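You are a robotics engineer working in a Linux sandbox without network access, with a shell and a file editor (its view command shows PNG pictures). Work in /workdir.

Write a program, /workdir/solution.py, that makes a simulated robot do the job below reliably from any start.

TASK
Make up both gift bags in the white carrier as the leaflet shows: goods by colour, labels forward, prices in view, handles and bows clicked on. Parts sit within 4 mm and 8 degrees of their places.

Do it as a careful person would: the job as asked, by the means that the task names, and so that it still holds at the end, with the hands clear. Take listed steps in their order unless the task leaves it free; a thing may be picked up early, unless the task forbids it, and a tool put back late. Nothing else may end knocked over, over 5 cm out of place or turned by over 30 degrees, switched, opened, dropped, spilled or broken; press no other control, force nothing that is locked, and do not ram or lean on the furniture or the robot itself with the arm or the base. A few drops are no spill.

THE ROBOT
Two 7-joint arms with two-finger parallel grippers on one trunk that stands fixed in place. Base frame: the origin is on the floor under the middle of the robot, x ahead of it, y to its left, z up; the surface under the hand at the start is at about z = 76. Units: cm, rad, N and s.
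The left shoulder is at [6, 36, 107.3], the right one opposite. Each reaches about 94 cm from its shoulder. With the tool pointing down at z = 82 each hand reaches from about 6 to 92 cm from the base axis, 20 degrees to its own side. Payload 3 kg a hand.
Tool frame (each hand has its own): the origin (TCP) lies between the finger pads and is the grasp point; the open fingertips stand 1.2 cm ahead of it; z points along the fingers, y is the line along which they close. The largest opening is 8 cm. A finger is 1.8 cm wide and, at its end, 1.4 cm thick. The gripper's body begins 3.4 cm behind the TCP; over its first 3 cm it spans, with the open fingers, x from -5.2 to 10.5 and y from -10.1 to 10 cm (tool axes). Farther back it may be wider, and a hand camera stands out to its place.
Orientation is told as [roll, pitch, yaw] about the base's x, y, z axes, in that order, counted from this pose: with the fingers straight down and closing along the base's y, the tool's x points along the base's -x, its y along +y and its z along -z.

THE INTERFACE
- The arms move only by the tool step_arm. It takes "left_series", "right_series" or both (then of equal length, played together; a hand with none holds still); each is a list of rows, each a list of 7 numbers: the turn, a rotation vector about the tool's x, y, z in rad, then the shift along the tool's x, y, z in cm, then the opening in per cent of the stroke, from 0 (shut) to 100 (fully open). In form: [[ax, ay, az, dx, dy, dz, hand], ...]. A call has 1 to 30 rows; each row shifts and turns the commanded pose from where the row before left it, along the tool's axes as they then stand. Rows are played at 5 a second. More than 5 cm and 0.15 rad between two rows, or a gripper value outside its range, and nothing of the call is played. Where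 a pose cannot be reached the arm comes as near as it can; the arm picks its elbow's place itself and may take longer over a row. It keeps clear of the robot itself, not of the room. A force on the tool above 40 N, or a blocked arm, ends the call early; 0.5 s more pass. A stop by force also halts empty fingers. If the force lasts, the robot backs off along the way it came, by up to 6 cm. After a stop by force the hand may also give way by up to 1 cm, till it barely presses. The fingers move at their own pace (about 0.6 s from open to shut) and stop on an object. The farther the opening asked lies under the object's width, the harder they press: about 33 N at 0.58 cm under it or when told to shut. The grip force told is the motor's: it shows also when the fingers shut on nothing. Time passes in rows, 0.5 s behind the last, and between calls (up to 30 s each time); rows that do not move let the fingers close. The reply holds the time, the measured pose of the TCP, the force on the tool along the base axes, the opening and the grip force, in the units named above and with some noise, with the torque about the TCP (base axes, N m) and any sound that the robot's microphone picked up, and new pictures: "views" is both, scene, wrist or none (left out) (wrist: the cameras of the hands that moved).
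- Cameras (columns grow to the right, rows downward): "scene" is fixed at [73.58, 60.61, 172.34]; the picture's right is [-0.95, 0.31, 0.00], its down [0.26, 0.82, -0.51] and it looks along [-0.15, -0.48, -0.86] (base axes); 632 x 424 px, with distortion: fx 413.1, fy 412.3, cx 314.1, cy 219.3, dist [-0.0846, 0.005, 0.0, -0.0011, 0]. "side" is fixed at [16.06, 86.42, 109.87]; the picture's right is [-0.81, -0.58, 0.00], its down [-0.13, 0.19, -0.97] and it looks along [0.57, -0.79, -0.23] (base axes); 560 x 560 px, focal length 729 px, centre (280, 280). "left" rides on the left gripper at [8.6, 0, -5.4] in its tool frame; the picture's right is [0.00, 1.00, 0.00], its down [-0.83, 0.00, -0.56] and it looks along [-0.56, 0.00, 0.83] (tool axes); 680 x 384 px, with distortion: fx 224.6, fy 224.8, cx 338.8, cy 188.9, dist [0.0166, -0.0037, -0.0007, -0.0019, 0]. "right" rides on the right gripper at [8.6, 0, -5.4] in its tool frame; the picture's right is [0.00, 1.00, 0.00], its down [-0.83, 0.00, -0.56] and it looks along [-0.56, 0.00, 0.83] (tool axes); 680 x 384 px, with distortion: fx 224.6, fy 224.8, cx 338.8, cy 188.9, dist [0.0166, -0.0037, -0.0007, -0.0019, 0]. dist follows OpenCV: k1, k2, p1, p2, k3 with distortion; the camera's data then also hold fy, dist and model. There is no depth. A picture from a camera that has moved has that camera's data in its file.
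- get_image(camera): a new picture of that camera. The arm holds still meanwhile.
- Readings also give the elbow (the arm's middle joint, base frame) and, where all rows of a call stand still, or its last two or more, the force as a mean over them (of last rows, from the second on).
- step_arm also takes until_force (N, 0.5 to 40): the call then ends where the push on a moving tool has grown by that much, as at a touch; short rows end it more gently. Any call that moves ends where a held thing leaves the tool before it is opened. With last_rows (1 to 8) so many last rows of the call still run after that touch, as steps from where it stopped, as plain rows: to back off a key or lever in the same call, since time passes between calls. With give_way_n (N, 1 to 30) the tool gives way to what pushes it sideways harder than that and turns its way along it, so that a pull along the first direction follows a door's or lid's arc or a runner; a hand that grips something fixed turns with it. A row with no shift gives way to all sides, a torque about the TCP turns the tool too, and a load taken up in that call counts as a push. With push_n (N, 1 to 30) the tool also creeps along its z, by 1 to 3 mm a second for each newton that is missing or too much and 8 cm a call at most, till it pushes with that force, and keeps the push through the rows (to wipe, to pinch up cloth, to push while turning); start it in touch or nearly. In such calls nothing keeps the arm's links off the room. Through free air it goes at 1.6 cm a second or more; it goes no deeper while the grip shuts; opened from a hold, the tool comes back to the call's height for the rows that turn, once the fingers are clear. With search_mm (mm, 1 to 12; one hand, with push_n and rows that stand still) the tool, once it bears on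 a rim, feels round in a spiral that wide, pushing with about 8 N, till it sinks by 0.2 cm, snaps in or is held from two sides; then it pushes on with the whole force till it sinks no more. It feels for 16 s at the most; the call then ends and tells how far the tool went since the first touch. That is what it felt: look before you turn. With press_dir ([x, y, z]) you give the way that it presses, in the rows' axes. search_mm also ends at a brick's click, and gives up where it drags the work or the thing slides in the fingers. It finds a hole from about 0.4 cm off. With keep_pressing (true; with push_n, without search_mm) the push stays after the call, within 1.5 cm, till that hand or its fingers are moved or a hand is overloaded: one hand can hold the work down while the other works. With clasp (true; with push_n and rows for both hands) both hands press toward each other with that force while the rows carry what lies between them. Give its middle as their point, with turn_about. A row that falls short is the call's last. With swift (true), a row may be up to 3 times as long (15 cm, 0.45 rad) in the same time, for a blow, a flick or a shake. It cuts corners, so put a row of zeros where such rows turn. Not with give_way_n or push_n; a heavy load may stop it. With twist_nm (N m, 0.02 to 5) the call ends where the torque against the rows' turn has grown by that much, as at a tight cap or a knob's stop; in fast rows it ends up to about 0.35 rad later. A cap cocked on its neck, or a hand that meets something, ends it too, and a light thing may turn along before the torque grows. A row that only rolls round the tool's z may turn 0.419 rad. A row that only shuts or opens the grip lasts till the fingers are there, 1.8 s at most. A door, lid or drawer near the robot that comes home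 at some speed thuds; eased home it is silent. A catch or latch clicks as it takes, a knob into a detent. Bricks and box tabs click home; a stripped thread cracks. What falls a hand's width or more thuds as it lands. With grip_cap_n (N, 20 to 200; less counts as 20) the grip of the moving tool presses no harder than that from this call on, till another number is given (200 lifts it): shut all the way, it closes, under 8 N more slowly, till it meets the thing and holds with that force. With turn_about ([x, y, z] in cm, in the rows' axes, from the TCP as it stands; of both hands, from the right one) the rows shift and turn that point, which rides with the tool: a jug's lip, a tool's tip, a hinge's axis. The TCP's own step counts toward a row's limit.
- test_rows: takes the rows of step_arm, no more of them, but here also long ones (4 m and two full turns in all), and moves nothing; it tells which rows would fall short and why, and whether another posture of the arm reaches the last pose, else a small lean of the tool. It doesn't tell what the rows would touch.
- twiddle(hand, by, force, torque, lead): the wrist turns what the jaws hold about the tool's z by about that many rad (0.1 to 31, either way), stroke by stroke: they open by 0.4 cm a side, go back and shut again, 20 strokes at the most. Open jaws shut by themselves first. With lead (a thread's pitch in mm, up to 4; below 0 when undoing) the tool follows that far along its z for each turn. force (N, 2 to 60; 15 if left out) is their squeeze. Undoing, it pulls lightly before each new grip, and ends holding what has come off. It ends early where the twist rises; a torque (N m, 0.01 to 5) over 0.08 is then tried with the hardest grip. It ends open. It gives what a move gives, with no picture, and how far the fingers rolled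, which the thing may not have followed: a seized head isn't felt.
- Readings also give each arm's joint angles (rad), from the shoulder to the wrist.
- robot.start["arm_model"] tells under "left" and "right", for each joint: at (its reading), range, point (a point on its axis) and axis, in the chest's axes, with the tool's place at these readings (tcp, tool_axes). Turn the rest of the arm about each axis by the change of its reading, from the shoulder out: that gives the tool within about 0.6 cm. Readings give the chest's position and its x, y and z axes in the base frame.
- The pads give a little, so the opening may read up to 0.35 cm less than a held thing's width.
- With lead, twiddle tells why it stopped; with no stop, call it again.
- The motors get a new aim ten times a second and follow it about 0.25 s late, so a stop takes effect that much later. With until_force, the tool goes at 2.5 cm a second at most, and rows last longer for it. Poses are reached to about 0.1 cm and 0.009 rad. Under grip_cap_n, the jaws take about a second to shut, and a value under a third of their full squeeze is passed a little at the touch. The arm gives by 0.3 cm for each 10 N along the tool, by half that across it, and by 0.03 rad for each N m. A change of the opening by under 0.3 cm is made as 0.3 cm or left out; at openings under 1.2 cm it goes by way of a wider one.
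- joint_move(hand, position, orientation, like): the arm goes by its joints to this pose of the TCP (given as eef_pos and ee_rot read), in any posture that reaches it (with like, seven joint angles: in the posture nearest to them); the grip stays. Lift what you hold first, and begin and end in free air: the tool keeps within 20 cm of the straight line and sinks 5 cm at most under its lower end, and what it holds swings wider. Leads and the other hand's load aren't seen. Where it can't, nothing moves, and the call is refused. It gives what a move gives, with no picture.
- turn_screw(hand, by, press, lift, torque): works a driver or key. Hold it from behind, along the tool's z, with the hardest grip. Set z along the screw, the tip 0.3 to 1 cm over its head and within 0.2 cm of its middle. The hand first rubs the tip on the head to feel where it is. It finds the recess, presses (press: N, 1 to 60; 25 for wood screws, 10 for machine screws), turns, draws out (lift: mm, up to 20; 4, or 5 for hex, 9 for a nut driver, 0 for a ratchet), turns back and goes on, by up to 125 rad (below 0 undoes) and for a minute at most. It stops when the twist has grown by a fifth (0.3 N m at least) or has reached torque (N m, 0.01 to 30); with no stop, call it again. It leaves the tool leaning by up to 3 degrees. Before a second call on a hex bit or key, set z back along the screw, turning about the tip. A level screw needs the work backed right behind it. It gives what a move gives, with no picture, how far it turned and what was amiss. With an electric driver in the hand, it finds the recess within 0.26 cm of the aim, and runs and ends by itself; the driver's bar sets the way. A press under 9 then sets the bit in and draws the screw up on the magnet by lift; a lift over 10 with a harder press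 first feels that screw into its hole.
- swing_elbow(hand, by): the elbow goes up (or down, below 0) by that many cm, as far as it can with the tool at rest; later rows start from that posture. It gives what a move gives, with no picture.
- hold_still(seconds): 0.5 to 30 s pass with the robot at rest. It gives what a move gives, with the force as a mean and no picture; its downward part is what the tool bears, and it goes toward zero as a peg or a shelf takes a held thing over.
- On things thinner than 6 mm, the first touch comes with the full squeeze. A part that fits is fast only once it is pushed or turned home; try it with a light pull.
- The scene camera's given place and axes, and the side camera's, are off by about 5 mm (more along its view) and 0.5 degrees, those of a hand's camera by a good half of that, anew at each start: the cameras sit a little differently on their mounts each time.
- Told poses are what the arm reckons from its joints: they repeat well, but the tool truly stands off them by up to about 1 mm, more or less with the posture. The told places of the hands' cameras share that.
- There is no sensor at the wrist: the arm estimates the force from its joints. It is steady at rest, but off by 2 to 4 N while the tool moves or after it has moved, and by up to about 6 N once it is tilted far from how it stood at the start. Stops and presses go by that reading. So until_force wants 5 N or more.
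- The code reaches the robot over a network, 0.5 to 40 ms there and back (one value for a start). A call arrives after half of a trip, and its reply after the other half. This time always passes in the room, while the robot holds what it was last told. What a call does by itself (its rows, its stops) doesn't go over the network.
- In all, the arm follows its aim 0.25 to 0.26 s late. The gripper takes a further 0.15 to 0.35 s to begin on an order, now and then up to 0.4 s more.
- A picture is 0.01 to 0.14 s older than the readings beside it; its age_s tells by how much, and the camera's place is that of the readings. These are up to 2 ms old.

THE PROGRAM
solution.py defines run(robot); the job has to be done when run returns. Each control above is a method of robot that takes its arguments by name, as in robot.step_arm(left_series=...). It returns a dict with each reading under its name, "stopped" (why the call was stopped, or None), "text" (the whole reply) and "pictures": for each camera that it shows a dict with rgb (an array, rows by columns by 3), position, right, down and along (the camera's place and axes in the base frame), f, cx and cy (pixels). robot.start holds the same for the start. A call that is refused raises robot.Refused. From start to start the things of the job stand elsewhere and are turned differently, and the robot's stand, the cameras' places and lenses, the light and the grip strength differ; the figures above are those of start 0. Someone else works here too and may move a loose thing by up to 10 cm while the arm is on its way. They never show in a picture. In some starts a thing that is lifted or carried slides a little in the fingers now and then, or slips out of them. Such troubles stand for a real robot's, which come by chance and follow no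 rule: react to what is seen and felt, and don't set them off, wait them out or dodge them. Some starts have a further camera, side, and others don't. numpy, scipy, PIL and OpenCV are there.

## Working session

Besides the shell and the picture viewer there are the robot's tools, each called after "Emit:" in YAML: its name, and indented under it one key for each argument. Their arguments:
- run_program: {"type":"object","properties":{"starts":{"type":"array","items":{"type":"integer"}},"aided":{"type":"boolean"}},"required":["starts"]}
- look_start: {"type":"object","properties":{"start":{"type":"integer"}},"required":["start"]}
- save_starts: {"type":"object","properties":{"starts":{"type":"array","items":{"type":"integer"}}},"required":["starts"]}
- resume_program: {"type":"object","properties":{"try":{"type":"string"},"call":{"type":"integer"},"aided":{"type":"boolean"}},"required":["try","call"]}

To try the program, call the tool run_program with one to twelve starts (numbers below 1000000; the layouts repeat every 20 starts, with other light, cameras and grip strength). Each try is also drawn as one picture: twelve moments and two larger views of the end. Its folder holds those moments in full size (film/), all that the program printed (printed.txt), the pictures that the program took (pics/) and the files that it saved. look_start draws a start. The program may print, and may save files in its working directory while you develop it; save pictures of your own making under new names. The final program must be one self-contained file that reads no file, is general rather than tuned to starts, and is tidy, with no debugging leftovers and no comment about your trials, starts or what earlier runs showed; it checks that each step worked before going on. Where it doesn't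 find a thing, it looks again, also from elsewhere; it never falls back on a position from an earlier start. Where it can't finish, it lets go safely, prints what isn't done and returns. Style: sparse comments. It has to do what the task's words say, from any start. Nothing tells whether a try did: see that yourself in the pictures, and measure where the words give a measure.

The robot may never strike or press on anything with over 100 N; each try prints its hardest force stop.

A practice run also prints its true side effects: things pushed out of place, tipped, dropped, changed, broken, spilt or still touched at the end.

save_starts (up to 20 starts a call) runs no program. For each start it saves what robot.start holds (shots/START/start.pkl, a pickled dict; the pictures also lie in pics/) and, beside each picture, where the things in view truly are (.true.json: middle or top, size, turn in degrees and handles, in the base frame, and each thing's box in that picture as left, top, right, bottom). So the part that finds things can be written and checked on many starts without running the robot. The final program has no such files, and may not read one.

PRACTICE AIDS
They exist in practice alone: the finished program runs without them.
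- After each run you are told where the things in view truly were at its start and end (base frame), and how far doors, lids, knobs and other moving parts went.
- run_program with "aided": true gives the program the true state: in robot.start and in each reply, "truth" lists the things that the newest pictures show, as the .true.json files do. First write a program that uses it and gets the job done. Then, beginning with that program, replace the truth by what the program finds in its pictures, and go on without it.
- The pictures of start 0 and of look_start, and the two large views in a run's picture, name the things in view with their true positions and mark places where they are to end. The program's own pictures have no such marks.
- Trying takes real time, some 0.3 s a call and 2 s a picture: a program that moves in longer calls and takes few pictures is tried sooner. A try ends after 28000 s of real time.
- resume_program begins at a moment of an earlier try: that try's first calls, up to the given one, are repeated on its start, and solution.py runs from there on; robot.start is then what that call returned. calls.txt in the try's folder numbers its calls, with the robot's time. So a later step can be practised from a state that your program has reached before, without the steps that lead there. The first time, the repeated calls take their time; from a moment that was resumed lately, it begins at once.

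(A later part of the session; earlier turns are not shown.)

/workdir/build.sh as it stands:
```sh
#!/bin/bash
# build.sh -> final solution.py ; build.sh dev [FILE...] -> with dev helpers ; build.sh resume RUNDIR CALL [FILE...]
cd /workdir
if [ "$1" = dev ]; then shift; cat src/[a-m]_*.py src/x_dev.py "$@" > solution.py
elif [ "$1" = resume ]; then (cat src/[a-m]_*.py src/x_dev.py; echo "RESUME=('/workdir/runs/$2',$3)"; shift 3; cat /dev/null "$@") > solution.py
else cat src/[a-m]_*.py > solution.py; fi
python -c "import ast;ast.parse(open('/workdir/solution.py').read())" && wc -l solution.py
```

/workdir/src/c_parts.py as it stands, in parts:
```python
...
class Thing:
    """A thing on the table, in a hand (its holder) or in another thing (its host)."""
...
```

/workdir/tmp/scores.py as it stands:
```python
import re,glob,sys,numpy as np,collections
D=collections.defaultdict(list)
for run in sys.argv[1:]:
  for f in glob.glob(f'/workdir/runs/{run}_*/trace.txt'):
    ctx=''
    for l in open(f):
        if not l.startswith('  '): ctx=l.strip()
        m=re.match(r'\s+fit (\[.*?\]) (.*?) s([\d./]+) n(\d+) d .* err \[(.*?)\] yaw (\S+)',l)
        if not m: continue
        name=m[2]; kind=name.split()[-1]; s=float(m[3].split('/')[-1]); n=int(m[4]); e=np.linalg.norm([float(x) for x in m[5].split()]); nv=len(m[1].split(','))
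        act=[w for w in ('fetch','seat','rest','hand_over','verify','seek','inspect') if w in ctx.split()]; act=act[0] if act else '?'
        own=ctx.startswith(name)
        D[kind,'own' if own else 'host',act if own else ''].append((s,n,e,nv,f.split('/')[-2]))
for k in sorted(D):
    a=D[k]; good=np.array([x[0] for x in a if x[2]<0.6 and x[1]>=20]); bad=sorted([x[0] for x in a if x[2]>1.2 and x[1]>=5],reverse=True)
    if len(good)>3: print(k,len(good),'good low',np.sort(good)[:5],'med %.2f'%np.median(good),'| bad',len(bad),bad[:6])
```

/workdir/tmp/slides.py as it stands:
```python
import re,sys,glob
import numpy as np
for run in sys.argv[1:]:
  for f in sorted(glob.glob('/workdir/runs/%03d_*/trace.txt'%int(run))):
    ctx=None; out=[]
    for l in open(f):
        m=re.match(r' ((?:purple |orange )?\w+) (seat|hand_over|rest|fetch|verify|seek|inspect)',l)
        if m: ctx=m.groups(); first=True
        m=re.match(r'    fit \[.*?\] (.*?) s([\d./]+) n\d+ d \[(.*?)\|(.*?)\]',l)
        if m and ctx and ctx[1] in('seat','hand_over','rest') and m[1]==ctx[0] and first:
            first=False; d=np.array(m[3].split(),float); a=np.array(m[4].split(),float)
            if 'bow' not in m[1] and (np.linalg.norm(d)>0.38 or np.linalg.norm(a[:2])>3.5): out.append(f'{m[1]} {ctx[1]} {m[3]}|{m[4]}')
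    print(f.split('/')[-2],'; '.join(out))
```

```bash
cd /workdir && python tmp/slides.py 018 019 020 | cut -c1-260; grep -l "left the tool\|slipped out" runs/01[89]_*/trace.txt | while read f; do echo $f; grep -B3 "slipped out" $f | grep -v "^--" | cut -c1-140 | grep "left the tool\|slipped"; done
```

```text
018_start60 flag seat -0.09 -0.02 -1.52|-0.7 0.1 0.3; purple handle seat -0.13 0.13 -0.56|-0.1 0.0 -0.2
018_start63 
018_start65 
018_start79 purple gel seat 0.14 -0.01 -1.93|0.7 -0.0 -2.5; orange mist seat 0.34 0.22 -0.12|1.7 -2.5 -1.9
019_start81 
019_start82 orange gel seat -0.15 0.28 -2.54|1.4 1.0 -1.3; orange mist rest 0.14 -0.24 -0.07|4.3 -2.3 -0.5
019_start84 
019_start86 
019_start87 orange pouf seat -0.15 -0.07 -0.26|2.9 5.5 -9.3; orange handle seat 0.06 -0.06 0.71|-0.3 2.5 -0.2
019_start88 
019_start91 
019_start92 
019_start94 purple handle hand_over -0.08 0.24 -0.44|0.0 3.1 2.0
019_start96 flag seat 0.12 -0.09 -0.02|-3.4 -1.0 1.7
019_start97 
019_start98 orange handle hand_over -0.39 0.18 -0.81|-0.3 3.5 1.3
020_start100 
020_start101 
020_start102 
020_start104 orange pouf seat -0.17 -0.02 -0.57|1.5 -0.0 -2.1
020_start106 
020_start109 
020_start110 orange handle hand_over -0.67 -0.18 -1.19|5.8 14.8 2.1
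020_start111 orange pouf hand_over -0.13 -0.35 -0.06|-3.6 0.9 -0.6; orange pouf hand_over 0.26 0.00 -0.57|4.9 -7.8 7.0; orange pouf seat -0.03 0.02 0.43|-6.1 7.6 -8.5
020_start113 orange handle hand_over -0.40 0.10 -0.61|0.6 2.5 0.6
020_start114 
020_start115 orange pouf hand_over 0.40 0.14 0.05|-2.5 0.8 1.2; orange pouf seat 0.44 0.33 -0.03|-3.6 3.3 12.2; orange pouf seat 0.12 -0.07 0.08|-0.1 12.9 -0.3; orange pouf seat 0.14 -0.01 0.42|0.2 -0.1 0.5; orange pouf seat -0.14 0.03 -0.41|-0.5 0.2 -1.9
020_start118 orange pouf seat -0.01 0.07 -0.19|2.9 7.1 -7.3
runs/018_start65/trace.txt
runs/018_start79/trace.txt
  #459 1007.3 l 2  [ 55.97 -11.14  79.15] F [-0.8  1.3  2.5] w 0.65 stopped in row 2 (left hand): the held thing left the tool; the commande
   !! fetch Astray the purple bow slipped out of the hand
runs/019_start82/trace.txt
runs/019_start86/trace.txt
runs/019_start98/trace.txt
```

```bash
cd /workdir && for f in runs/01[0789]_*/trace.txt runs/021_*/trace.txt; do grep -B4 "left the tool" $f | grep -v "^--" | awk -v f=$(basename $(dirname $f)) '{a[NR]=$0} /left the tool/{print f; for(i=NR-3;i<=NR;i++) print "    " substr(a[i],1,125)}'; done 2>/dev/null
```

```text
018_start65
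      #454 1000.6 r 2  [ 65.28 -26.56  78.53] F [ 0.7 -0.9  0.8] w 3.61 
      #455 1002.1 r 5  [ 65.26 -26.56  81.39] F [-1.2 -0.6 -2.7] w 3.59 
     orange bow rest
      #456 1006.5 r 30  [ 61.02 -28.79  93.  ] F [-0.8 -0.2  0.3] w 0.0 stopped in row 11 (right hand): the held thing left the t
018_start65
      #455 1002.1 r 5  [ 65.26 -26.56  81.39] F [-1.2 -0.6 -2.7] w 3.59 
     orange bow rest
      #456 1006.5 r 30  [ 61.02 -28.79  93.  ] F [-0.8 -0.2  0.3] w 0.0 stopped in row 11 (right hand): the held thing left the t
       !! rest Trouble stopped in row 11 (right hand): the held thing left the tool; the commanded pose is now the measured one
018_start79
      #456 1001.9 l 3  [ 54.91 -10.21  83.42] F [-0.9  1.3  2.4] w 8.01 
      #457 1004.0 l 8 {'until_force': 7} [ 55.54 -10.79  80.54] F [-0.4  1.5  1.6] w 8.01 
      #458 1006.0 l 7 {'until_force': 6} [ 55.97 -11.13  79.13] F [-0.7  1.2  2.3] w 8.01 
      #459 1007.3 l 2  [ 55.97 -11.14  79.15] F [-0.8  1.3  2.5] w 0.65 stopped in row 2 (left hand): the held thing left the too
019_start82
      #152 291.8 l 8 {'until_force': 7} [85.21 29.11 86.4 ] F [-0.5  1.4  0.4] w 6.01 
      #153 293.7 l 7 {'until_force': 6} [85.55 29.18 84.96] F [-0.4  0.6  0.7] w 6.01 
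      #154 295.5 l 2  [85.56 29.18 84.94] F [-0.4  0.6  0.7] w 4.19 
      #155 297.0 l 5  [85.54 29.19 87.92] F [ 0.9  2.1 -0.4] w 3.2 stopped in row 5 (left hand): the held thing left the tool; th
019_start82
      #153 293.7 l 7 {'until_force': 6} [85.55 29.18 84.96] F [-0.4  0.6  0.7] w 6.01 
      #154 295.5 l 2  [85.56 29.18 84.94] F [-0.4  0.6  0.7] w 4.19 
      #155 297.0 l 5  [85.54 29.19 87.92] F [ 0.9  2.1 -0.4] w 3.2 stopped in row 5 (left hand): the held thing left the tool; th
       !! fetch Trouble stopped in row 5 (left hand): the held thing left the tool; the commanded pose is now the measured one
019_start86
      #168 343.0 l 7 {'until_force': 7} [61.12 32.58 86.09] F [-0.2 -0.2 -0.2] w 5.4 
      #169 344.9 l 7 {'until_force': 6} [61.14 32.62 84.46] F [-1.3  0.5 -1.2] w 5.4 
      #170 346.4 l 2  [61.13 32.62 84.45] F [-1.3  0.2 -1.2] w 3.68 
      #171 347.6 l 5  [61.12 32.6  87.62] F [-1.  -0.9 -1.1] w 0.0 stopped in row 5 (left hand): the held thing left the tool; th
019_start86
      #169 344.9 l 7 {'until_force': 6} [61.14 32.62 84.46] F [-1.3  0.5 -1.2] w 5.4 
      #170 346.4 l 2  [61.13 32.62 84.45] F [-1.3  0.2 -1.2] w 3.68 
      #171 347.6 l 5  [61.12 32.6  87.62] F [-1.  -0.9 -1.1] w 0.0 stopped in row 5 (left hand): the held thing left the tool; th
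       !! fetch Trouble stopped in row 5 (left hand): the held thing left the tool; the commanded pose is now the measured one
019_start86
      #213 433.7 l 7 {'until_force': 7} [61.03 33.42 86.02] F [-0.9 -1.1 -0.2] w 5.4 
      #214 435.4 l 6 {'until_force': 6} [61.11 33.35 84.55] F [-1.   0.6 -0.3] w 5.4 
      #215 437.2 l 2  [61.12 33.36 84.55] F [-1.   0.5 -0.5] w 3.61 
      #216 438.8 l 5  [61.04 33.4  88.05] F [-0.2  0.6 -2.6] w 2.63 stopped in row 5 (left hand): the held thing left the tool; t
019_start86
      #214 435.4 l 6 {'until_force': 6} [61.11 33.35 84.55] F [-1.   0.6 -0.3] w 5.4 
      #215 437.2 l 2  [61.12 33.36 84.55] F [-1.   0.5 -0.5] w 3.61 
      #216 438.8 l 5  [61.04 33.4  88.05] F [-0.2  0.6 -2.6] w 2.63 stopped in row 5 (left hand): the held thing left the tool; t
       !! fetch Trouble stopped in row 5 (left hand): the held thing left the tool; the commanded pose is now the measured one
019_start98
      #185 393.4 l 2  [63.38 22.65 84.56] F [-0.4 -1.3  2.2] w 3.61 
      #186 394.9 l 5  [63.44 22.63 88.02] F [ 0.  -0.6  1.5] w 3.61 
     purple pouf seat
      #187 397.1 l 18  [70.59 12.12 94.09] F [ 0.2 -1.2  0.5] w 0.55 stopped in row 8 (left hand): the held thing left the tool; 
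019_start98
      #186 394.9 l 5  [63.44 22.63 88.02] F [ 0.  -0.6  1.5] w 3.61 
     purple pouf seat
      #187 397.1 l 18  [70.59 12.12 94.09] F [ 0.2 -1.2  0.5] w 0.55 stopped in row 8 (left hand): the held thing left the tool; 
       !! seat Trouble stopped in row 8 (left hand): the held thing left the tool; the commanded pose is now the measured one
021_start122
      #505 1049.1 r 3  [ 70.84 -17.78  83.43] F [-2.2 -0.5 -0.8] w 8.0 
      #506 1051.1 r 7 {'until_force': 7} [ 71.88 -17.45  80.74] F [-1.4 -0.2 -0.2] w 8.0 
      #507 1053.0 r 7 {'until_force': 6} [ 72.39 -17.25  79.27] F [-0.8  0.2  0.1] w 8.0 
      #508 1055.3 r 2  [ 72.43 -17.24  79.42] F [-0.9 -0.4  1.5] w 3.25 stopped in row 2 (right hand): the held thing left the to
021_start124
      #483 1041.5 r 3  [ 74.14 -26.76  83.81] F [-1.1 -0.5 -1.3] w 7.97 
      #484 1043.6 r 8 {'until_force': 7} [ 73.81 -26.56  80.72] F [-1.8 -1.4 -1.2] w 7.97 
      #485 1045.7 r 7 {'until_force': 6} [ 73.85 -26.41  79.18] F [-1.  -1.3 -0.8] w 7.97 
      #486 1047.1 r 2  [ 73.79 -26.4   79.15] F [-2.5 -1.5 -0.3] w 5.2 stopped in row 2 (right hand): the held thing left the too
021_start125
      #273 587.6 r 2  [ 65.93 -47.65  92.21] F [-0.7  0.9 -1.1] w 3.59 
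      #274 588.9 r 4  [ 65.92 -47.72  94.68] F [-0.8 -0.1 -5.8] w 3.59 
     orange gel seat
      #275 590.8 r 24  [ 67.51 -47.34 107.86] F [-1.2 -0.3 -0.2] w 0.0 stopped in row 5 (right hand): the held thing left the too
021_start125
      #274 588.9 r 4  [ 65.92 -47.72  94.68] F [-0.8 -0.1 -5.8] w 3.59 
     orange gel seat
      #275 590.8 r 24  [ 67.51 -47.34 107.86] F [-1.2 -0.3 -0.2] w 0.0 stopped in row 5 (right hand): the held thing left the too
       !! seat Trouble stopped in row 5 (right hand): the held thing left the tool; the commanded pose is now the measured one
021_start125
      #564 1248.1 r 3  [ 64.16 -27.85  82.8 ] F [-1.4 -1.5  0.3] w 7.07 
      #565 1250.2 r 8 {'until_force': 7} [ 64.85 -27.    79.97] F [-1.4 -1.6 -0.1] w 7.07 
      #566 1251.9 r 6 {'until_force': 6} [ 65.3  -26.49  78.6 ] F [-2.  -0.3  0.1] w 7.07 
      #567 1253.5 r 2  [ 65.31 -26.51  78.62] F [-2.1 -0.3 -0.5] w 0.96 stopped in row 2 (right hand): the held thing left the to
021_start130
      #467 948.4 r 3  [ 73.5  -26.9   84.16] F [-0.7  0.1  0. ] w 8.0 
      #468 950.5 r 8 {'until_force': 7} [ 73.59 -26.21  81.16] F [-0.5  0.2  0.4] w 8.0 
      #469 952.2 r 6 {'until_force': 6} [ 73.62 -25.81  79.76] F [-0.6  0.2 -0.3] w 8.0 
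      #470 954.4 r 2  [ 73.7  -25.83  79.84] F [-0.3  0.2 -0.5] w 0.0 stopped in row 2 (right hand): the held thing left the tool
```

```bash
cd /workdir && ./build.sh dev
cp -r src tmp/src_022
```

```text
2394 solution.py
```

Emit:
run_program:
  starts: [132,133,134,135,136,137,138,139,146,151,154,159]
  aided: true

```text
start 132: the program ran to its end; ended at 1263 s after 582 calls; force stops 0; side effects: none; picture: runs/022_start132/film.png
truly, at the start (base frame, cm): white bag carrier middle [77.4, 4.4, 77.2], turned -90.0 degrees; purple gift tote middle [82.4, 42.7, 81.5], turned -90.0 degrees; violet shower gel middle [66.8, -37.6, 85.3], turned -94.0 degrees; violet body mist middle [81.1, -29.7, 86.5], turned -91.0 degrees; purple rose pouf middle [66.1, 27.7, 81.4], turned -90.0 degrees; price flag middle [80.7, 27.0, 81.5], turned -90.0 degrees; orange gift tote middle [68.6, 42.7, 81.5], turned -90.0 degrees; citrus shower gel middle [75.0, -38.1, 85.3], turned -94.0 degrees; citrus body mist middle [69.3, -30.5, 86.5], turned -3.0 degrees; orange rose pouf middle [73.7, 27.7, 81.4], turned -90.0 degrees; price flag middle [86.2, 27.0, 81.5], turned -90.0 degrees; purple tote handle middle [85.4, -29.3, 85.0], turned -94.0 degrees; purple clip bow middle [67.9, -20.0, 80.9], turned -94.0 degrees; orange tote handle middle [90.9, -29.7, 85.0], turned -94.0 degrees; orange clip bow middle [78.1, -23.4, 78.8], turned 48.0 degrees; bottle board middle [78.4, -28.9, 78.4], turned -94.0 degrees
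truly, at the end (base frame, cm): white bag carrier middle [77.4, 4.4, 77.2], turned -90.0 degrees; purple gift tote middle [77.3, 13.1, 81.7], turned -90.0 degrees; violet shower gel middle [80.0, 15.6, 85.9], turned -89.0 degrees; violet body mist middle [80.0, 9.3, 87.1], turned -90.0 degrees; purple rose pouf middle [74.7, 14.9, 86.1], turned -90.0 degrees; price flag middle [72.8, -8.9, 86.2], turned -90.0 degrees; orange gift tote middle [77.4, -4.5, 81.7], turned -89.0 degrees; citrus shower gel middle [80.0, -1.9, 85.9], turned -94.0 degrees; citrus body mist middle [79.9, -8.1, 87.1], turned -90.0 degrees; orange rose pouf middle [74.7, -2.6, 86.1], turned -91.0 degrees; price flag middle [72.7, 8.7, 86.2], turned -90.0 degrees; purple tote handle middle [77.3, 13.1, 91.8], turned -89.0 degrees; purple clip bow middle [77.3, 13.1, 102.2], turned -87.0 degrees; orange tote handle middle [77.4, -4.5, 91.8], turned -89.0 degrees; orange clip bow middle [77.3, -4.5, 102.2], turned -88.0 degrees; water glass middle [65.0, -58.3, 81.3], turned -90.0 degrees
Both bags are made up.
real 1852s calls 582

start 133: the program ran to its end; ended at 1230 s after 554 calls; force stops 0; side effects: none; picture: runs/022_start133/film.png
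truly, at the start (base frame, cm): white bag carrier middle [72.6, 4.4, 77.2], turned -89.0 degrees; purple gift tote middle [76.2, 45.8, 81.5], turned 89.0 degrees; violet shower gel middle [61.3, -31.6, 85.3], turned -7.0 degrees; violet body mist middle [77.3, -24.7, 86.5], turned 171.0 degrees; purple rose pouf middle [61.1, 27.7, 81.4], turned -90.0 degrees; price flag middle [75.7, 27.0, 81.5], turned -90.0 degrees; orange gift tote middle [63.6, 42.7, 81.5], turned -90.0 degrees; citrus shower gel middle [73.3, -32.1, 85.3], turned 19.0 degrees; citrus body mist middle [60.8, -12.2, 85.7], turned -81.0 degrees; orange rose pouf middle [68.7, 27.7, 81.4], turned -90.0 degrees; price flag middle [81.2, 27.0, 81.5], turned -90.0 degrees; purple tote handle middle [81.5, -29.8, 85.0], turned -91.0 degrees; purple clip bow middle [59.2, -22.2, 77.9], turned 63.0 degrees; orange tote handle middle [87.0, -29.9, 85.0], turned -91.0 degrees; orange clip bow middle [71.9, -21.3, 80.9], turned -91.0 degrees; bottle board middle [74.5, -29.6, 78.4], turned -91.0 degrees
truly, at the end (base frame, cm): white bag carrier middle [72.6, 4.4, 77.2], turned -89.0 degrees; purple gift tote middle [72.3, 13.3, 81.7], turned -89.0 degrees; violet shower gel middle [74.8, 16.1, 85.9], turned -87.0 degrees; violet body mist middle [75.0, 9.6, 87.1], turned -89.0 degrees; purple rose pouf middle [69.7, 15.0, 86.1], turned -89.0 degrees; price flag middle [68.6, -8.8, 86.2], turned -89.0 degrees; orange gift tote middle [72.8, -4.3, 81.7], turned -89.0 degrees; citrus shower gel middle [75.3, -1.5, 85.9], turned -86.0 degrees; citrus body mist middle [75.3, -7.9, 87.1], turned -87.0 degrees; orange rose pouf middle [70.2, -2.5, 86.1], turned -88.0 degrees; price flag middle [67.7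, 8.8, 86.2], turned -89.0 degrees; purple tote handle middle [72.3, 13.3, 91.8], turned -89.0 degrees; purple clip bow middle [72.3, 13.3, 102.2], turned -88.0 degrees; orange tote handle middle [72.8, -4.3, 91.8], turned -89.0 degrees; orange clip bow middle [72.8, -4.3, 102.2], turned -89.0 degrees; empty gift bag back handle middle [71.5, -64.8, 100.7], turned -88.0 degrees
Both bags are made up.
real 1851s calls 554

start 134: the program ran to its end; ended at 1414 s after 644 calls; force stops 0; side effects: none; picture: runs/022_start134/film.png
truly, at the start (base frame, cm): white bag carrier middle [79.6, -10.2, 77.2], turned -92.0 degrees; purple gift tote middle [82.4, 27.7, 81.5], turned -90.0 degrees; violet shower gel middle [66.8, -52.9, 85.3], turned -90.0 degrees; violet body mist middle [76.9, -45.8, 86.5], turned 8.0 degrees; purple rose pouf middle [66.1, 12.7, 81.4], turned -90.0 degrees; price flag middle [80.7, 12.0, 81.5], turned -90.0 degrees; orange gift tote middle [68.6, 27.7, 81.5], turned -90.0 degrees; citrus shower gel middle [75.0, -52.9, 85.3], turned -90.0 degrees; citrus body mist middle [66.8, -44.4, 86.5], turned -90.0 degrees; orange rose pouf middle [73.7, 12.7, 81.4], turned -90.0 degrees; price flag middle [86.2, 12.0, 81.5], turned -90.0 degrees; purple tote handle middle [84.8, -43.5, 85.0], turned -90.0 degrees; purple clip bow middle [61.5, -34.0, 77.8], turned -114.0 degrees; orange tote handle middle [90.3, -43.5, 85.0], turned -90.0 degrees; orange clip bow middle [75.0, -35.3, 80.9], turned -90.0 degrees; bag board middle [75.5, 21.5, 77.5], turned -90.0 degrees
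truly, at the end (base frame, cm): white bag carrier middle [79.6, -10.2, 77.2], turned -92.0 degrees; purple gift tote middle [80.0, -1.5, 81.7], turned -92.0 degrees; violet shower gel middle [82.8, 1.0, 85.9], turned -93.0 degrees; violet body mist middle [82.5, -5.3, 87.1], turned -93.0 degrees; purple rose pouf middle [77.4, 0.6, 86.1], turned -91.0 degrees; price flag middle [74.7, -23.2, 86.2], turned -92.0 degrees; orange gift tote middle [79.1, -18.9, 81.7], turned -92.0 degrees; citrus shower gel middle [81.7, -16.3, 85.9], turned -94.0 degrees; citrus body mist middle [81.4, -22.6, 87.1], turned -92.0 degrees; orange rose pouf middle [76.4, -17.0, 86.1], turned -89.0 degrees; price flag middle [75.6, -5.7, 86.2], turned -92.0 degrees; purple tote handle middle [80.0, -1.5, 91.8], turned -92.0 degrees; purple clip bow middle [80.0, -1.5, 102.2], turned -93.0 degrees; orange tote handle middle [79.1, -18.9, 91.8], turned -92.0 degrees; orange clip bow middle [79.1, -18.9, 102.2], turned -90.0 degrees
Both bags are made up.
real 2103s calls 644

start 135: the program ran to its end; ended at 1377 s after 615 calls; force stops 0; side effects: none; picture: runs/022_start135/film.png
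truly, at the start (base frame, cm): white bag carrier middle [66.4, 5.7, 77.2], turned -83.0 degrees; purple gift tote middle [71.1, 45.1, 81.5], turned -89.0 degrees; violet shower gel middle [57.7, -36.6, 85.3], turned -92.0 degrees; violet body mist middle [66.2, -28.3, 86.5], turned -92.0 degrees; purple rose pouf middle [55.1, 29.8, 81.4], turned -89.0 degrees; price flag middle [69.8, 29.4, 81.5], turned -89.0 degrees; orange gift tote middle [57.3, 44.8, 81.5], turned -89.0 degrees; citrus shower gel middle [65.9, -36.8, 85.3], turned -92.0 degrees; citrus body mist middle [59.2, -29.4, 86.5], turned -87.0 degrees; orange rose pouf middle [62.7, 29.9, 81.4], turned -89.0 degrees; price flag middle [75.2, 29.5, 81.5], turned -89.0 degrees; purple tote handle middle [76.0, -27.7, 85.0], turned -92.0 degrees; purple clip bow middle [54.6, -18.9, 78.1], turned 77.0 degrees; orange tote handle middle [81.5, -27.9, 85.0], turned -92.0 degrees; orange clip bow middle [68.7, -22.9, 78.2], turned -163.0 degrees; bottle board middle [69.0, -27.5, 78.4], turned -92.0 degrees
truly, at the end (base frame, cm): white bag carrier middle [66.4, 5.7, 77.2], turned -83.0 degrees; purple gift tote middle [65.3, 14.4, 81.7], turned -82.0 degrees; violet shower gel middle [67.6, 17.3, 85.9], turned -82.0 degrees; violet body mist middle [68.5, 11.1, 87.1], turned -84.0 degrees; purple rose pouf middle [62.6, 16.0, 86.1], turned -84.0 degrees; price flag middle [63.6, -7.9, 86.2], turned -83.0 degrees; orange gift tote middle [67.7, -2.9, 81.7], turned -83.0 degrees; citrus shower gel middle [70.0, 0.2, 85.9], turned -81.0 degrees; citrus body mist middle [70.6, -6.1, 87.1], turned -82.0 degrees; orange rose pouf middle [64.9, -1.4, 86.1], turned -84.0 degrees; price flag middle [61.3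, 9.5, 86.2], turned -82.0 degrees; purple tote handle middle [65.3, 14.4, 91.8], turned -82.0 degrees; purple clip bow middle [65.3, 14.4, 102.2], turned -79.0 degrees; orange tote handle middle [67.7, -2.9, 91.8], turned -82.0 degrees; orange clip bow middle [67.6, -2.9, 102.2], turned -82.0 degrees; empty gift bag back handle middle [66.5, -64.8, 100.7], turned -88.0 degrees
no free way for the purple mist
no free way for the purple mist
no free way for the purple mist
no free way for the purple mist
no free way for the purple mist
Both bags are made up.
real 1969s calls 615

start 136: the program ran to its end; ended at 1342 s after 610 calls; force stops 0; side effects: none; picture: runs/022_start136/film.png
truly, at the start (base frame, cm): white bag carrier middle [79.0, -11.0, 77.2], turned -90.0 degrees; purple gift tote middle [82.4, 27.7, 81.5], turned -90.0 degrees; violet shower gel middle [66.8, -52.9, 85.3], turned -90.0 degrees; violet body mist middle [79.9, -44.2, 86.5], turned -137.0 degrees; purple rose pouf middle [64.0, 6.4, 80.6], turned 178.0 degrees; price flag middle [80.7, 12.0, 81.5], turned -90.0 degrees; orange gift tote middle [68.6, 27.7, 81.5], turned -90.0 degrees; citrus shower gel middle [75.0, -52.9, 85.3], turned -90.0 degrees; citrus body mist middle [66.8, -44.4, 86.5], turned -90.0 degrees; orange rose pouf middle [73.7, 12.7, 81.4], turned -90.0 degrees; price flag middle [86.2, 12.0, 81.5], turned -90.0 degrees; purple tote handle middle [84.8, -43.5, 85.0], turned -90.0 degrees; purple clip bow middle [63.3, -34.1, 78.4], turned -129.0 degrees; orange tote handle middle [90.3, -43.5, 85.0], turned -90.0 degrees; orange clip bow middle [76.3, -31.2, 78.5], turned 167.0 degrees; bag board middle [75.5, 21.5, 77.5], turned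 -90.0 degrees
truly, at the end (base frame, cm): white bag carrier middle [79.0, -11.0, 77.2], turned -90.0 degrees; purple gift tote middle [79.0, -2.2, 81.7], turned -90.0 degrees; violet shower gel middle [81.7, 0.3, 85.9], turned -89.0 degrees; violet body mist middle [81.5, -5.9, 87.1], turned -91.0 degrees; purple rose pouf middle [76.5, -0.3, 86.1], turned -90.0 degrees; price flag middle [74.3, -24.1, 86.2], turned -90.0 degrees; orange gift tote middle [79.0, -19.8, 81.7], turned -90.0 degrees; citrus shower gel middle [81.6, -17.0, 85.9], turned -91.0 degrees; citrus body mist middle [81.5, -23.4, 87.1], turned -89.0 degrees; orange rose pouf middle [76.4, -17.8, 86.1], turned -88.0 degrees; price flag middle [74.8, -6.6, 86.2], turned -90.0 degrees; purple tote handle middle [79.0, -2.2, 91.8], turned -90.0 degrees; purple clip bow middle [79.0, -2.2, 102.2], turned -88.0 degrees; orange tote handle middle [79.0, -19.8, 91.8], turned -90.0 degrees; orange clip bow middle [79.0, -19.8, 102.2], turned -88.0 degrees; 25 dollar hang tag middle [63.8, 48.7, 76.0], turned 177.0 degrees
the orange tote is not where it was
Both bags are made up.
real 2083s calls 610

start 137: the program ran to its end; ended at 1308 s after 629 calls; force stops 0; side effects: none; picture: runs/022_start137/film.png
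truly, at the start (base frame, cm): white bag carrier middle [74.0, -6.0, 77.2], turned -90.0 degrees; purple gift tote middle [77.4, 32.7, 81.5], turned -90.0 degrees; violet shower gel middle [62.1, -47.9, 85.3], turned -88.0 degrees; violet body mist middle [69.9, -39.0, 86.5], turned -88.0 degrees; purple rose pouf middle [61.1, 17.7, 81.4], turned -90.0 degrees; price flag middle [75.7, 17.0, 81.5], turned -90.0 degrees; orange gift tote middle [63.6, 32.7, 81.5], turned -90.0 degrees; citrus shower gel middle [70.3, -47.5, 85.3], turned -88.0 degrees; citrus body mist middle [61.7, -39.4, 86.5], turned -88.0 degrees; orange rose pouf middle [68.7, 17.7, 81.4], turned -90.0 degrees; price flag middle [81.2, 17.0, 81.5], turned -90.0 degrees; purple tote handle middle [79.7, -37.7, 85.0], turned -88.0 degrees; purple clip bow middle [61.3, -25.5, 78.3], turned 175.0 degrees; orange tote handle middle [85.2, -37.5, 85.0], turned -88.0 degrees; orange clip bow middle [69.5, -29.9, 80.9], turned -88.0 degrees; bag board middle [70.5, 26.5, 77.5], turned -90.0 degrees
truly, at the end (base frame, cm): white bag carrier middle [74.0, -6.0, 77.2], turned -90.0 degrees; purple gift tote middle [74.0, 2.8, 81.7], turned -90.0 degrees; violet shower gel middle [76.6, 5.6, 85.9], turned -87.0 degrees; violet body mist middle [76.6, -1.0, 87.1], turned -91.0 degrees; purple rose pouf middle [71.5, 4.6, 86.1], turned -88.0 degrees; price flag middle [69.4, -19.2, 86.2], turned -90.0 degrees; orange gift tote middle [74.0, -14.7, 81.7], turned -90.0 degrees; citrus shower gel middle [76.8, -12.0, 85.9], turned -90.0 degrees; citrus body mist middle [76.6, -18.3, 87.1], turned -89.0 degrees; orange rose pouf middle [71.4, -12.9, 86.1], turned -90.0 degrees; price flag middle [69.8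, -1.6, 86.2], turned -90.0 degrees; purple tote handle middle [74.0, 2.8, 91.8], turned -90.0 degrees; purple clip bow middle [74.0, 2.8, 102.2], turned -89.0 degrees; orange tote handle middle [74.0, -14.7, 91.8], turned -90.0 degrees; orange clip bow middle [74.0, -14.7, 102.2], turned -90.0 degrees; 25 dollar hang tag middle [58.8, 53.7, 76.0], turned 177.0 degrees
the purple tote is not where it was
the purple bow did not go in
Both bags are made up.
real 1984s calls 629

start 138: the program ran to its end; ended at 1203 s after 541 calls; force stops 0; side effects: none; picture: runs/022_start138/film.png
truly, at the start (base frame, cm): white bag carrier middle [73.9, -11.0, 77.2], turned -90.0 degrees; purple gift tote middle [77.4, 27.7, 81.5], turned -90.0 degrees; violet shower gel middle [62.6, -53.0, 85.3], turned -93.0 degrees; violet body mist middle [75.9, -44.8, 86.5], turned 146.0 degrees; purple rose pouf middle [63.7, 22.7, 81.4], turned -175.0 degrees; price flag middle [75.7, 12.0, 81.5], turned -90.0 degrees; orange gift tote middle [63.5, 34.7, 81.5], turned -90.0 degrees; citrus shower gel middle [74.0, -53.2, 85.3], turned 131.0 degrees; citrus body mist middle [63.0, -44.5, 86.5], turned -93.0 degrees; orange rose pouf middle [61.5, 5.1, 80.6], turned 78.0 degrees; price flag middle [81.2, 12.0, 81.5], turned -90.0 degrees; purple tote handle middle [81.1, -44.4, 85.0], turned -93.0 degrees; purple clip bow middle [59.3, -34.4, 78.0], turned 71.0 degrees; orange tote handle middle [86.6, -44.7, 85.0], turned -93.0 degrees; orange clip bow middle [71.6, -35.8, 80.9], turned -93.0 degrees; bottle board middle [74.1, -44.1, 78.4], turned -93.0 degrees
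truly, at the end (base frame, cm): white bag carrier middle [73.9, -11.0, 77.2], turned -90.0 degrees; purple gift tote middle [73.8, -2.3, 81.7], turned -90.0 degrees; violet shower gel middle [76.5, 0.3, 85.9], turned -88.0 degrees; violet body mist middle [76.4, -6.2, 87.1], turned -91.0 degrees; purple rose pouf middle [71.3, -0.5, 86.1], turned -90.0 degrees; price flag middle [69.4, -24.1, 86.2], turned -90.0 degrees; orange gift tote middle [73.8, -19.7, 81.7], turned -90.0 degrees; citrus shower gel middle [76.5, -16.9, 85.9], turned -90.0 degrees; citrus body mist middle [76.3, -23.4, 87.1], turned -89.0 degrees; orange rose pouf middle [70.9, -17.9, 86.1], turned -92.0 degrees; price flag middle [69.2, -6.7, 86.2], turned -90.0 degrees; purple tote handle middle [73.8, -2.3, 91.8], turned -90.0 degrees; purple clip bow middle [73.8, -2.3, 102.2], turned -88.0 degrees; orange tote handle middle [73.8, -19.7, 91.8], turned -90.0 degrees; orange clip bow middle [73.8, -19.7, 102.2], turned -88.0 degrees; 25 dollar hang tag middle [58.8, 48.7, 76.0], turned 177.0 degrees
Both bags are made up.
real 1794s calls 541

start 139: the program ran to its end; ended at 231 s after 108 calls; force stops 0; side effects: none; picture: runs/022_start139/film.png
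truly, at the start (base frame, cm): white bag carrier middle [69.0, 9.0, 77.2], turned -90.0 degrees; purple gift tote middle [72.4, 47.7, 81.5], turned -90.0 degrees; violet shower gel middle [56.8, -32.9, 85.3], turned -90.0 degrees; violet body mist middle [80.7, 0.7, 78.3], turned 3.0 degrees; purple rose pouf middle [56.1, 32.7, 81.4], turned -90.0 degrees; price flag middle [70.7, 32.0, 81.5], turned -90.0 degrees; orange gift tote middle [57.3, 49.1, 81.5], turned 70.0 degrees; citrus shower gel middle [67.1, -33.2, 85.3], turned -10.0 degrees; citrus body mist middle [66.8, -25.6, 86.5], turned -123.0 degrees; orange rose pouf middle [63.7, 32.7, 81.4], turned -90.0 degrees; price flag middle [76.2, 32.0, 81.5], turned -90.0 degrees; purple tote handle middle [74.8, -23.5, 85.0], turned -90.0 degrees; purple clip bow middle [57.7, -10.5, 78.2], turned 172.0 degrees; orange tote handle middle [80.3, -23.5, 85.0], turned -90.0 degrees; orange clip bow middle [65.0, -15.3, 80.9], turned -90.0 degrees; bottle board middle [67.8, -23.5, 78.4], turned -90.0 degrees
truly, at the end (base frame, cm): white bag carrier middle [69.0, 9.0, 77.2], turned -90.0 degrees; purple gift tote middle [72.4, 47.7, 81.5], turned -90.0 degrees; violet shower gel middle [56.8, -32.9, 85.3], turned -90.0 degrees; violet body mist middle [54.1, 1.7, 85.7], turned -108.0 degrees; purple rose pouf middle [56.1, 32.7, 81.4], turned -90.0 degrees; price flag middle [70.7, 32.0, 81.5], turned -90.0 degrees; orange gift tote middle [57.3, 49.1, 81.5], turned 70.0 degrees; citrus shower gel middle [67.1, -33.2, 85.3], turned -10.0 degrees; citrus body mist middle [66.8, -25.6, 86.5], turned -123.0 degrees; orange rose pouf middle [63.7, 32.7, 81.4], turned -90.0 degrees; price flag middle [76.2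, 32.0, 81.5], turned -90.0 degrees; purple tote handle middle [74.8, -23.5, 85.0], turned -90.0 degrees; purple clip bow middle [57.7, -10.5, 78.2], turned 172.0 degrees; orange tote handle middle [80.3, -23.5, 85.0], turned -90.0 degrees; orange clip bow middle [65.0, -15.3, 80.9], turned -90.0 degrees; empty gift bag back handle middle [66.5, -59.8, 100.7], turned -88.0 degrees
the purple mist is not where it was
the robot refused a move: it found no way there; nothing moved
the robot refused a move: it found no way there; nothing moved
the robot refused a move: it found no way there; nothing moved
the robot refused a move: it found no way there; nothing moved
the robot refused a move: it found no way there; nothing moved
the robot refused a move: it found no way there; nothing moved
the robot refused a move: it found no way there; nothing moved
the robot refused a move: it found no way there; nothing moved
the robot refused a move: it found no way there; nothing moved
the robot refused a move: it found no way there; nothing moved
the robot refused a move: it found no way there; nothing moved
the robot refused a move: it found no way there; nothing moved
the robot refused a move: it found no way there; nothing moved
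the robot refused a move: it found no way there; nothing moved
the robot refused a move: it found no way there; nothing moved
the robot refused a move: it found no way there; nothing moved
the robot refused a move: it found no way there; nothing moved
the robot refused a move: it found no way there; nothing moved
the robot refused a move: it found no way there; nothing moved
the robot refused a move: it found no way there; nothing moved
Not done: orange tote onto carrier, purple tote onto carrier, flag onto orange tote, orange pouf onto orange tote, flag onto purple tote, purple pouf onto purple tote, purple gel onto purple tote, orange gel onto orange tote, purple mist onto purple tote, orange mist onto orange tote, purple handle onto purple tote, orange handle onto orange tote, purple bow onto purple handle, orange bow onto orange handle
real 549s calls 108

start 146: the program ran to its end; ended at 1162 s after 517 calls; force stops 0; side effects: none; picture: runs/022_start146/film.png
truly, at the start (base frame, cm): white bag carrier middle [74.0, 9.0, 77.2], turned -90.0 degrees; purple gift tote middle [77.4, 47.7, 81.5], turned -90.0 degrees; violet shower gel middle [59.7, -32.2, 85.3], turned -8.0 degrees; violet body mist middle [70.2, -24.2, 86.5], turned -86.0 degrees; purple rose pouf middle [61.1, 32.7, 81.4], turned -90.0 degrees; price flag middle [75.7, 32.0, 81.5], turned -90.0 degrees; orange gift tote middle [63.6, 47.7, 81.5], turned -90.0 degrees; citrus shower gel middle [74.2, -31.0, 85.3], turned 18.0 degrees; citrus body mist middle [60.2, -24.1, 86.5], turned 110.0 degrees; orange rose pouf middle [68.7, 32.7, 81.4], turned -90.0 degrees; price flag middle [81.2, 32.0, 81.5], turned -90.0 degrees; purple tote handle middle [79.9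, -22.6, 85.0], turned -86.0 degrees; purple clip bow middle [60.7, -8.2, 77.6], turned -102.0 degrees; orange tote handle middle [85.4, -22.2, 85.0], turned -86.0 degrees; orange clip bow middle [69.5, -15.2, 80.9], turned -86.0 degrees; water glass middle [60.0, -53.3, 81.3], turned -90.0 degrees
truly, at the end (base frame, cm): white bag carrier middle [74.0, 9.0, 77.2], turned -90.0 degrees; purple gift tote middle [74.0, 17.7, 81.7], turned -90.0 degrees; violet shower gel middle [76.6, 20.4, 85.9], turned -89.0 degrees; violet body mist middle [76.6, 14.0, 87.1], turned -91.0 degrees; purple rose pouf middle [71.4, 19.7, 86.1], turned -91.0 degrees; price flag middle [69.4, -4.1, 86.2], turned -90.0 degrees; orange gift tote middle [74.1, 0.3, 81.7], turned -90.0 degrees; citrus shower gel middle [76.7, 2.9, 85.9], turned -94.0 degrees; citrus body mist middle [76.7, -3.4, 87.1], turned -90.0 degrees; orange rose pouf middle [71.5, 2.3, 86.1], turned -93.0 degrees; price flag middle [69.4, 13.3, 86.2], turned -90.0 degrees; purple tote handle middle [74.0, 17.7, 91.8], turned -89.0 degrees; purple clip bow middle [73.9, 17.7, 102.2], turned -87.0 degrees; orange tote handle middle [74.1, 0.3, 91.8], turned -90.0 degrees; orange clip bow middle [74.1, 0.3, 102.2], turned -89.0 degrees; empty gift bag back handle middle [71.5, -59.8, 100.7], turned -88.0 degrees
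Both bags are made up.
real 1779s calls 517

start 151: the program ran to its end; ended at 1285 s after 562 calls; force stops 0; side effects: none; picture: runs/022_start151/film.png
truly, at the start (base frame, cm): white bag carrier middle [71.4, 4.2, 77.2], turned -92.0 degrees; purple gift tote middle [77.4, 42.7, 81.5], turned -90.0 degrees; violet shower gel middle [61.8, -37.9, 85.3], turned -90.0 degrees; violet body mist middle [90.4, -3.5, 78.3], turned 178.0 degrees; purple rose pouf middle [61.1, 27.7, 81.4], turned -90.0 degrees; price flag middle [75.7, 27.0, 81.5], turned -90.0 degrees; orange gift tote middle [63.6, 42.7, 81.5], turned -90.0 degrees; citrus shower gel middle [70.0, -37.9, 85.3], turned -90.0 degrees; citrus body mist middle [61.8, -29.4, 86.5], turned -90.0 degrees; orange rose pouf middle [68.7, 27.7, 81.4], turned -90.0 degrees; price flag middle [81.2, 27.0, 81.5], turned -90.0 degrees; purple tote handle middle [79.8, -28.5, 85.0], turned -90.0 degrees; purple clip bow middle [56.9, -12.2, 77.5], turned 99.0 degrees; orange tote handle middle [85.3, -28.5, 85.0], turned -90.0 degrees; orange clip bow middle [59.2, -21.7, 78.7], turned -80.0 degrees; bottle board middle [72.8, -28.5, 78.4], turned -90.0 degrees
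truly, at the end (base frame, cm): white bag carrier middle [71.4, 4.2, 77.2], turned -92.0 degrees; purple gift tote middle [71.8, 12.9, 81.7], turned -92.0 degrees; violet shower gel middle [74.6, 15.3, 85.9], turned -90.0 degrees; violet body mist middle [74.2, 9.0, 87.1], turned -94.0 degrees; purple rose pouf middle [69.2, 14.8, 86.1], turned -92.0 degrees; price flag middle [66.8, -8.8, 86.2], turned -92.0 degrees; orange gift tote middle [71.2, -4.5, 81.7], turned -92.0 degrees; citrus shower gel middle [73.9, -2.0, 85.9], turned -95.0 degrees; citrus body mist middle [73.5, -8.4, 87.1], turned -92.0 degrees; orange rose pouf middle [68.7, -2.5, 86.1], turned -92.0 degrees; price flag middle [67.4, 8.7, 86.2], turned -92.0 degrees; purple tote handle middle [71.8, 12.9, 91.8], turned -92.0 degrees; purple clip bow middle [71.8, 12.9, 102.2], turned -91.0 degrees; orange tote handle middle [71.2, -4.5, 91.8], turned -92.0 degrees; orange clip bow middle [71.1, -4.5, 102.2], turned -90.0 degrees; empty gift bag back handle middle [71.5, -64.8, 100.7], turned -88.0 degrees
Both bags are made up.
real 1943s calls 562

start 154: the program ran to its end; ended at 1253 s after 599 calls; force stops 0; side effects: none; picture: runs/022_start154/film.png
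truly, at the start (base frame, cm): white bag carrier middle [79.6, -10.2, 77.2], turned -92.0 degrees; purple gift tote middle [82.4, 27.7, 81.5], turned -90.0 degrees; violet shower gel middle [66.8, -52.9, 85.3], turned -90.0 degrees; violet body mist middle [76.9, -45.8, 86.5], turned 8.0 degrees; purple rose pouf middle [66.1, 12.7, 81.4], turned -90.0 degrees; price flag middle [80.7, 12.0, 81.5], turned -90.0 degrees; orange gift tote middle [68.6, 27.7, 81.5], turned -90.0 degrees; citrus shower gel middle [75.0, -52.9, 85.3], turned -90.0 degrees; citrus body mist middle [66.8, -44.4, 86.5], turned -90.0 degrees; orange rose pouf middle [73.7, 12.7, 81.4], turned -90.0 degrees; price flag middle [86.2, 12.0, 81.5], turned -90.0 degrees; purple tote handle middle [84.8, -43.5, 85.0], turned -90.0 degrees; purple clip bow middle [61.5, -34.0, 77.8], turned -114.0 degrees; orange tote handle middle [90.3, -43.5, 85.0], turned -90.0 degrees; orange clip bow middle [75.0, -35.3, 80.9], turned -90.0 degrees; bag board middle [75.5, 21.5, 77.5], turned -90.0 degrees
truly, at the end (base frame, cm): white bag carrier middle [79.6, -10.2, 77.2], turned -92.0 degrees; purple gift tote middle [79.9, -1.4, 81.7], turned -92.0 degrees; violet shower gel middle [82.5, 1.2, 85.9], turned -96.0 degrees; violet body mist middle [82.4, -5.0, 87.1], turned -91.0 degrees; purple rose pouf middle [77.3, 0.6, 86.1], turned -92.0 degrees; price flag middle [74.9, -23.0, 86.2], turned -92.0 degrees; orange gift tote middle [79.3, -18.8, 81.7], turned -92.0 degrees; citrus shower gel middle [82.0, -16.3, 85.9], turned -93.0 degrees; citrus body mist middle [81.6, -22.6, 87.1], turned -92.0 degrees; orange rose pouf middle [76.6, -16.8, 86.1], turned -90.0 degrees; price flag middle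 [75.4, -5.6, 86.2], turned -92.0 degrees; purple tote handle middle [79.9, -1.4, 91.8], turned -92.0 degrees; purple clip bow middle [79.9, -1.4, 102.2], turned -91.0 degrees; orange tote handle middle [79.3, -18.8, 91.8], turned -92.0 degrees; orange clip bow middle [79.2, -18.8, 102.2], turned -93.0 degrees
Both bags are made up.
real 1951s calls 599

start 159: the program ran to its end; ended at 1681 s after 725 calls; force stops 0; side effects: none; picture: runs/022_start159/film.png
truly, at the start (base frame, cm): white bag carrier middle [69.0, 9.0, 77.2], turned -90.0 degrees; purple gift tote middle [72.4, 47.7, 81.5], turned -90.0 degrees; violet shower gel middle [56.8, -32.9, 85.3], turned -90.0 degrees; violet body mist middle [80.7, 0.7, 78.3], turned 3.0 degrees; purple rose pouf middle [56.1, 32.7, 81.4], turned -90.0 degrees; price flag middle [70.7, 32.0, 81.5], turned -90.0 degrees; orange gift tote middle [57.3, 49.1, 81.5], turned 70.0 degrees; citrus shower gel middle [67.1, -33.2, 85.3], turned -10.0 degrees; citrus body mist middle [66.8, -25.6, 86.5], turned -123.0 degrees; orange rose pouf middle [63.7, 32.7, 81.4], turned -90.0 degrees; price flag middle [76.2, 32.0, 81.5], turned -90.0 degrees; purple tote handle middle [74.8, -23.5, 85.0], turned -90.0 degrees; purple clip bow middle [57.7, -10.5, 78.2], turned 172.0 degrees; orange tote handle middle [80.3, -23.5, 85.0], turned -90.0 degrees; orange clip bow middle [65.0, -15.3, 80.9], turned -90.0 degrees; empty gift bag back handle middle [66.5, -59.8, 100.7], turned -88.0 degrees
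truly, at the end (base frame, cm): white bag carrier middle [69.0, 9.0, 77.2], turned -90.0 degrees; purple gift tote middle [69.1, 17.7, 81.7], turned -90.0 degrees; violet shower gel middle [71.7, 20.3, 85.9], turned -87.0 degrees; violet body mist middle [71.7, 13.9, 87.1], turned -93.0 degrees; purple rose pouf middle [66.4, 19.6, 86.1], turned -90.0 degrees; price flag middle [64.3, -4.0, 86.2], turned -90.0 degrees; orange gift tote middle [69.0, 0.3, 81.7], turned -90.0 degrees; citrus shower gel middle [71.5, 2.9, 85.9], turned -93.0 degrees; citrus body mist middle [71.5, -3.3, 87.1], turned -89.0 degrees; orange rose pouf middle [66.3, 2.3, 86.1], turned -91.0 degrees; price flag middle [64.6, 13.2, 86.2], turned -89.0 degrees; purple tote handle middle [69.1, 17.7, 91.8], turned -90.0 degrees; purple clip bow middle [69.1, 17.7, 102.2], turned -89.0 degrees; orange tote handle middle [69.0, 0.3, 91.8], turned -90.0 degrees; orange clip bow middle [68.9, 0.3, 102.2], turned -89.0 degrees; empty gift bag back handle middle [66.5, -59.8, 100.7], turned -88.0 degrees
stopped in row 5 (right hand): the held thing left the tool; the commanded pose is now the measured one
the orange handle slipped out of the hand
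stopped in row 4 (left hand): the held thing left the tool; the commanded pose is now the measured one
the purple bow slipped out of the hand
the purple bow could not be taken
the purple bow could not be taken
the purple bow could not be taken
Both bags are made up.
real 2321s calls 725
```

```bash
cd /workdir && grep -n "" runs/022_start139/trace.txt | sed -n 118,160p | cut -c1-170; tail -5 runs/022_start139/calls.txt | cut -c1-300
```

```text
118: orange tote fetch left seat c0.6 w0.3 [0.00 5.20 7.20|180.0 0.0 180.0]
119:  #85 225.7 r 16  [ 40.06 -43.97 112.13] F [0.2 0.8 0.1] w 8.02 
120:   !! fetch Trouble the robot refused a move: it found no way there; nothing moved
121: orange tote fetch left seat c0.6 w0.3 [0.00 5.20 7.20|180.0 0.0 180.0]
122:   !! fetch Trouble the robot refused a move: it found no way there; nothing moved
123: orange tote fetch left seat c0.6 w0.3 [0.00 5.20 7.20|180.0 0.0 180.0]
124:   !! fetch Trouble the robot refused a move: it found no way there; nothing moved
125: orange tote fetch left seat c0.6 w0.3 [0.00 5.20 7.20|180.0 0.0 180.0]
126:   !! fetch Trouble the robot refused a move: it found no way there; nothing moved
127: orange tote fetch left seat c0.6 w0.3 [0.00 5.20 7.20|180.0 0.0 180.0]
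128:   !! fetch Trouble the robot refused a move: it found no way there; nothing moved
129: = orange tote [-48.80 -11.66 -0.12|0.1 0.0 160.2] False real 540s
130:PURPLE TOTE INSTALL
131:checkpoint 90
132: purple tote fetch left seat c2.2 w0.3 [6.30 2.20 7.20|180.0 0.0 -90.0]
133:   !! fetch Trouble the robot refused a move: it found no way there; nothing moved
134: purple tote fetch left seat c2.2 w0.3 [6.30 2.20 7.20|180.0 0.0 -90.0]
135:   !! fetch Trouble the robot refused a move: it found no way there; nothing moved
136: purple tote fetch left seat c2.2 w0.3 [6.30 2.20 7.20|180.0 0.0 -90.0]
137:   !! fetch Trouble the robot refused a move: it found no way there; nothing moved
138: purple tote fetch left seat c2.2 w0.3 [6.30 2.20 7.20|180.0 0.0 -90.0]
139:   !! fetch Trouble the robot refused a move: it found no way there; nothing moved
140: purple tote fetch left seat c2.2 w0.3 [6.30 2.20 7.20|180.0 0.0 -90.0]
141:   !! fetch Trouble the robot refused a move: it found no way there; nothing moved
142: = purple tote [-29.92 3.39 -0.23|-0.2 -0.0 0.1] False real 543s
143:ORANGE TOTE INSTALL
144:checkpoint 95
145: orange tote fetch left seat c0.6 w0.3 [0.00 5.20 7.20|180.0 0.0 180.0]
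146:   !! fetch Trouble the robot refused a move: it found no way there; nothing moved
147: orange tote fetch left seat c0.6 w0.3 [0.00 5.20 7.20|180.0 0.0 180.0]
148:   !! fetch Trouble the robot refused a move: it found no way there; nothing moved
149: orange tote fetch left seat c0.6 w0.3 [0.00 5.20 7.20|180.0 0.0 180.0]
150:   !! fetch Trouble the robot refused a move: it found no way there; nothing moved
151: orange tote fetch left seat c0.6 w0.3 [0.00 5.20 7.20|180.0 0.0 180.0]
152:   !! fetch Trouble the robot refused a move: it found no way there; nothing moved
153: orange tote fetch left seat c0.6 w0.3 [0.00 5.20 7.20|180.0 0.0 180.0]
154:   !! fetch Trouble the robot refused a move: it found no way there; nothing moved
155: = orange tote [-48.80 -11.66 -0.12|0.1 0.0 160.2] False real 545s
156:PURPLE TOTE INSTALL
157:checkpoint 100
158: purple tote fetch left seat c2.2 w0.3 [6.30 2.20 7.20|180.0 0.0 -90.0]
159:   !! fetch Trouble the robot refused a move: it found no way there; nothing moved
160: purple tote fetch left seat c2.2 w0.3 [6.30 2.20 7.20|180.0 0.0 -90.0]
82 214.8 s get_image
83 221.2 s step_arm
84 221.2 s get_image
85 225.7 s step_arm
86 230.9 s step_arm
```

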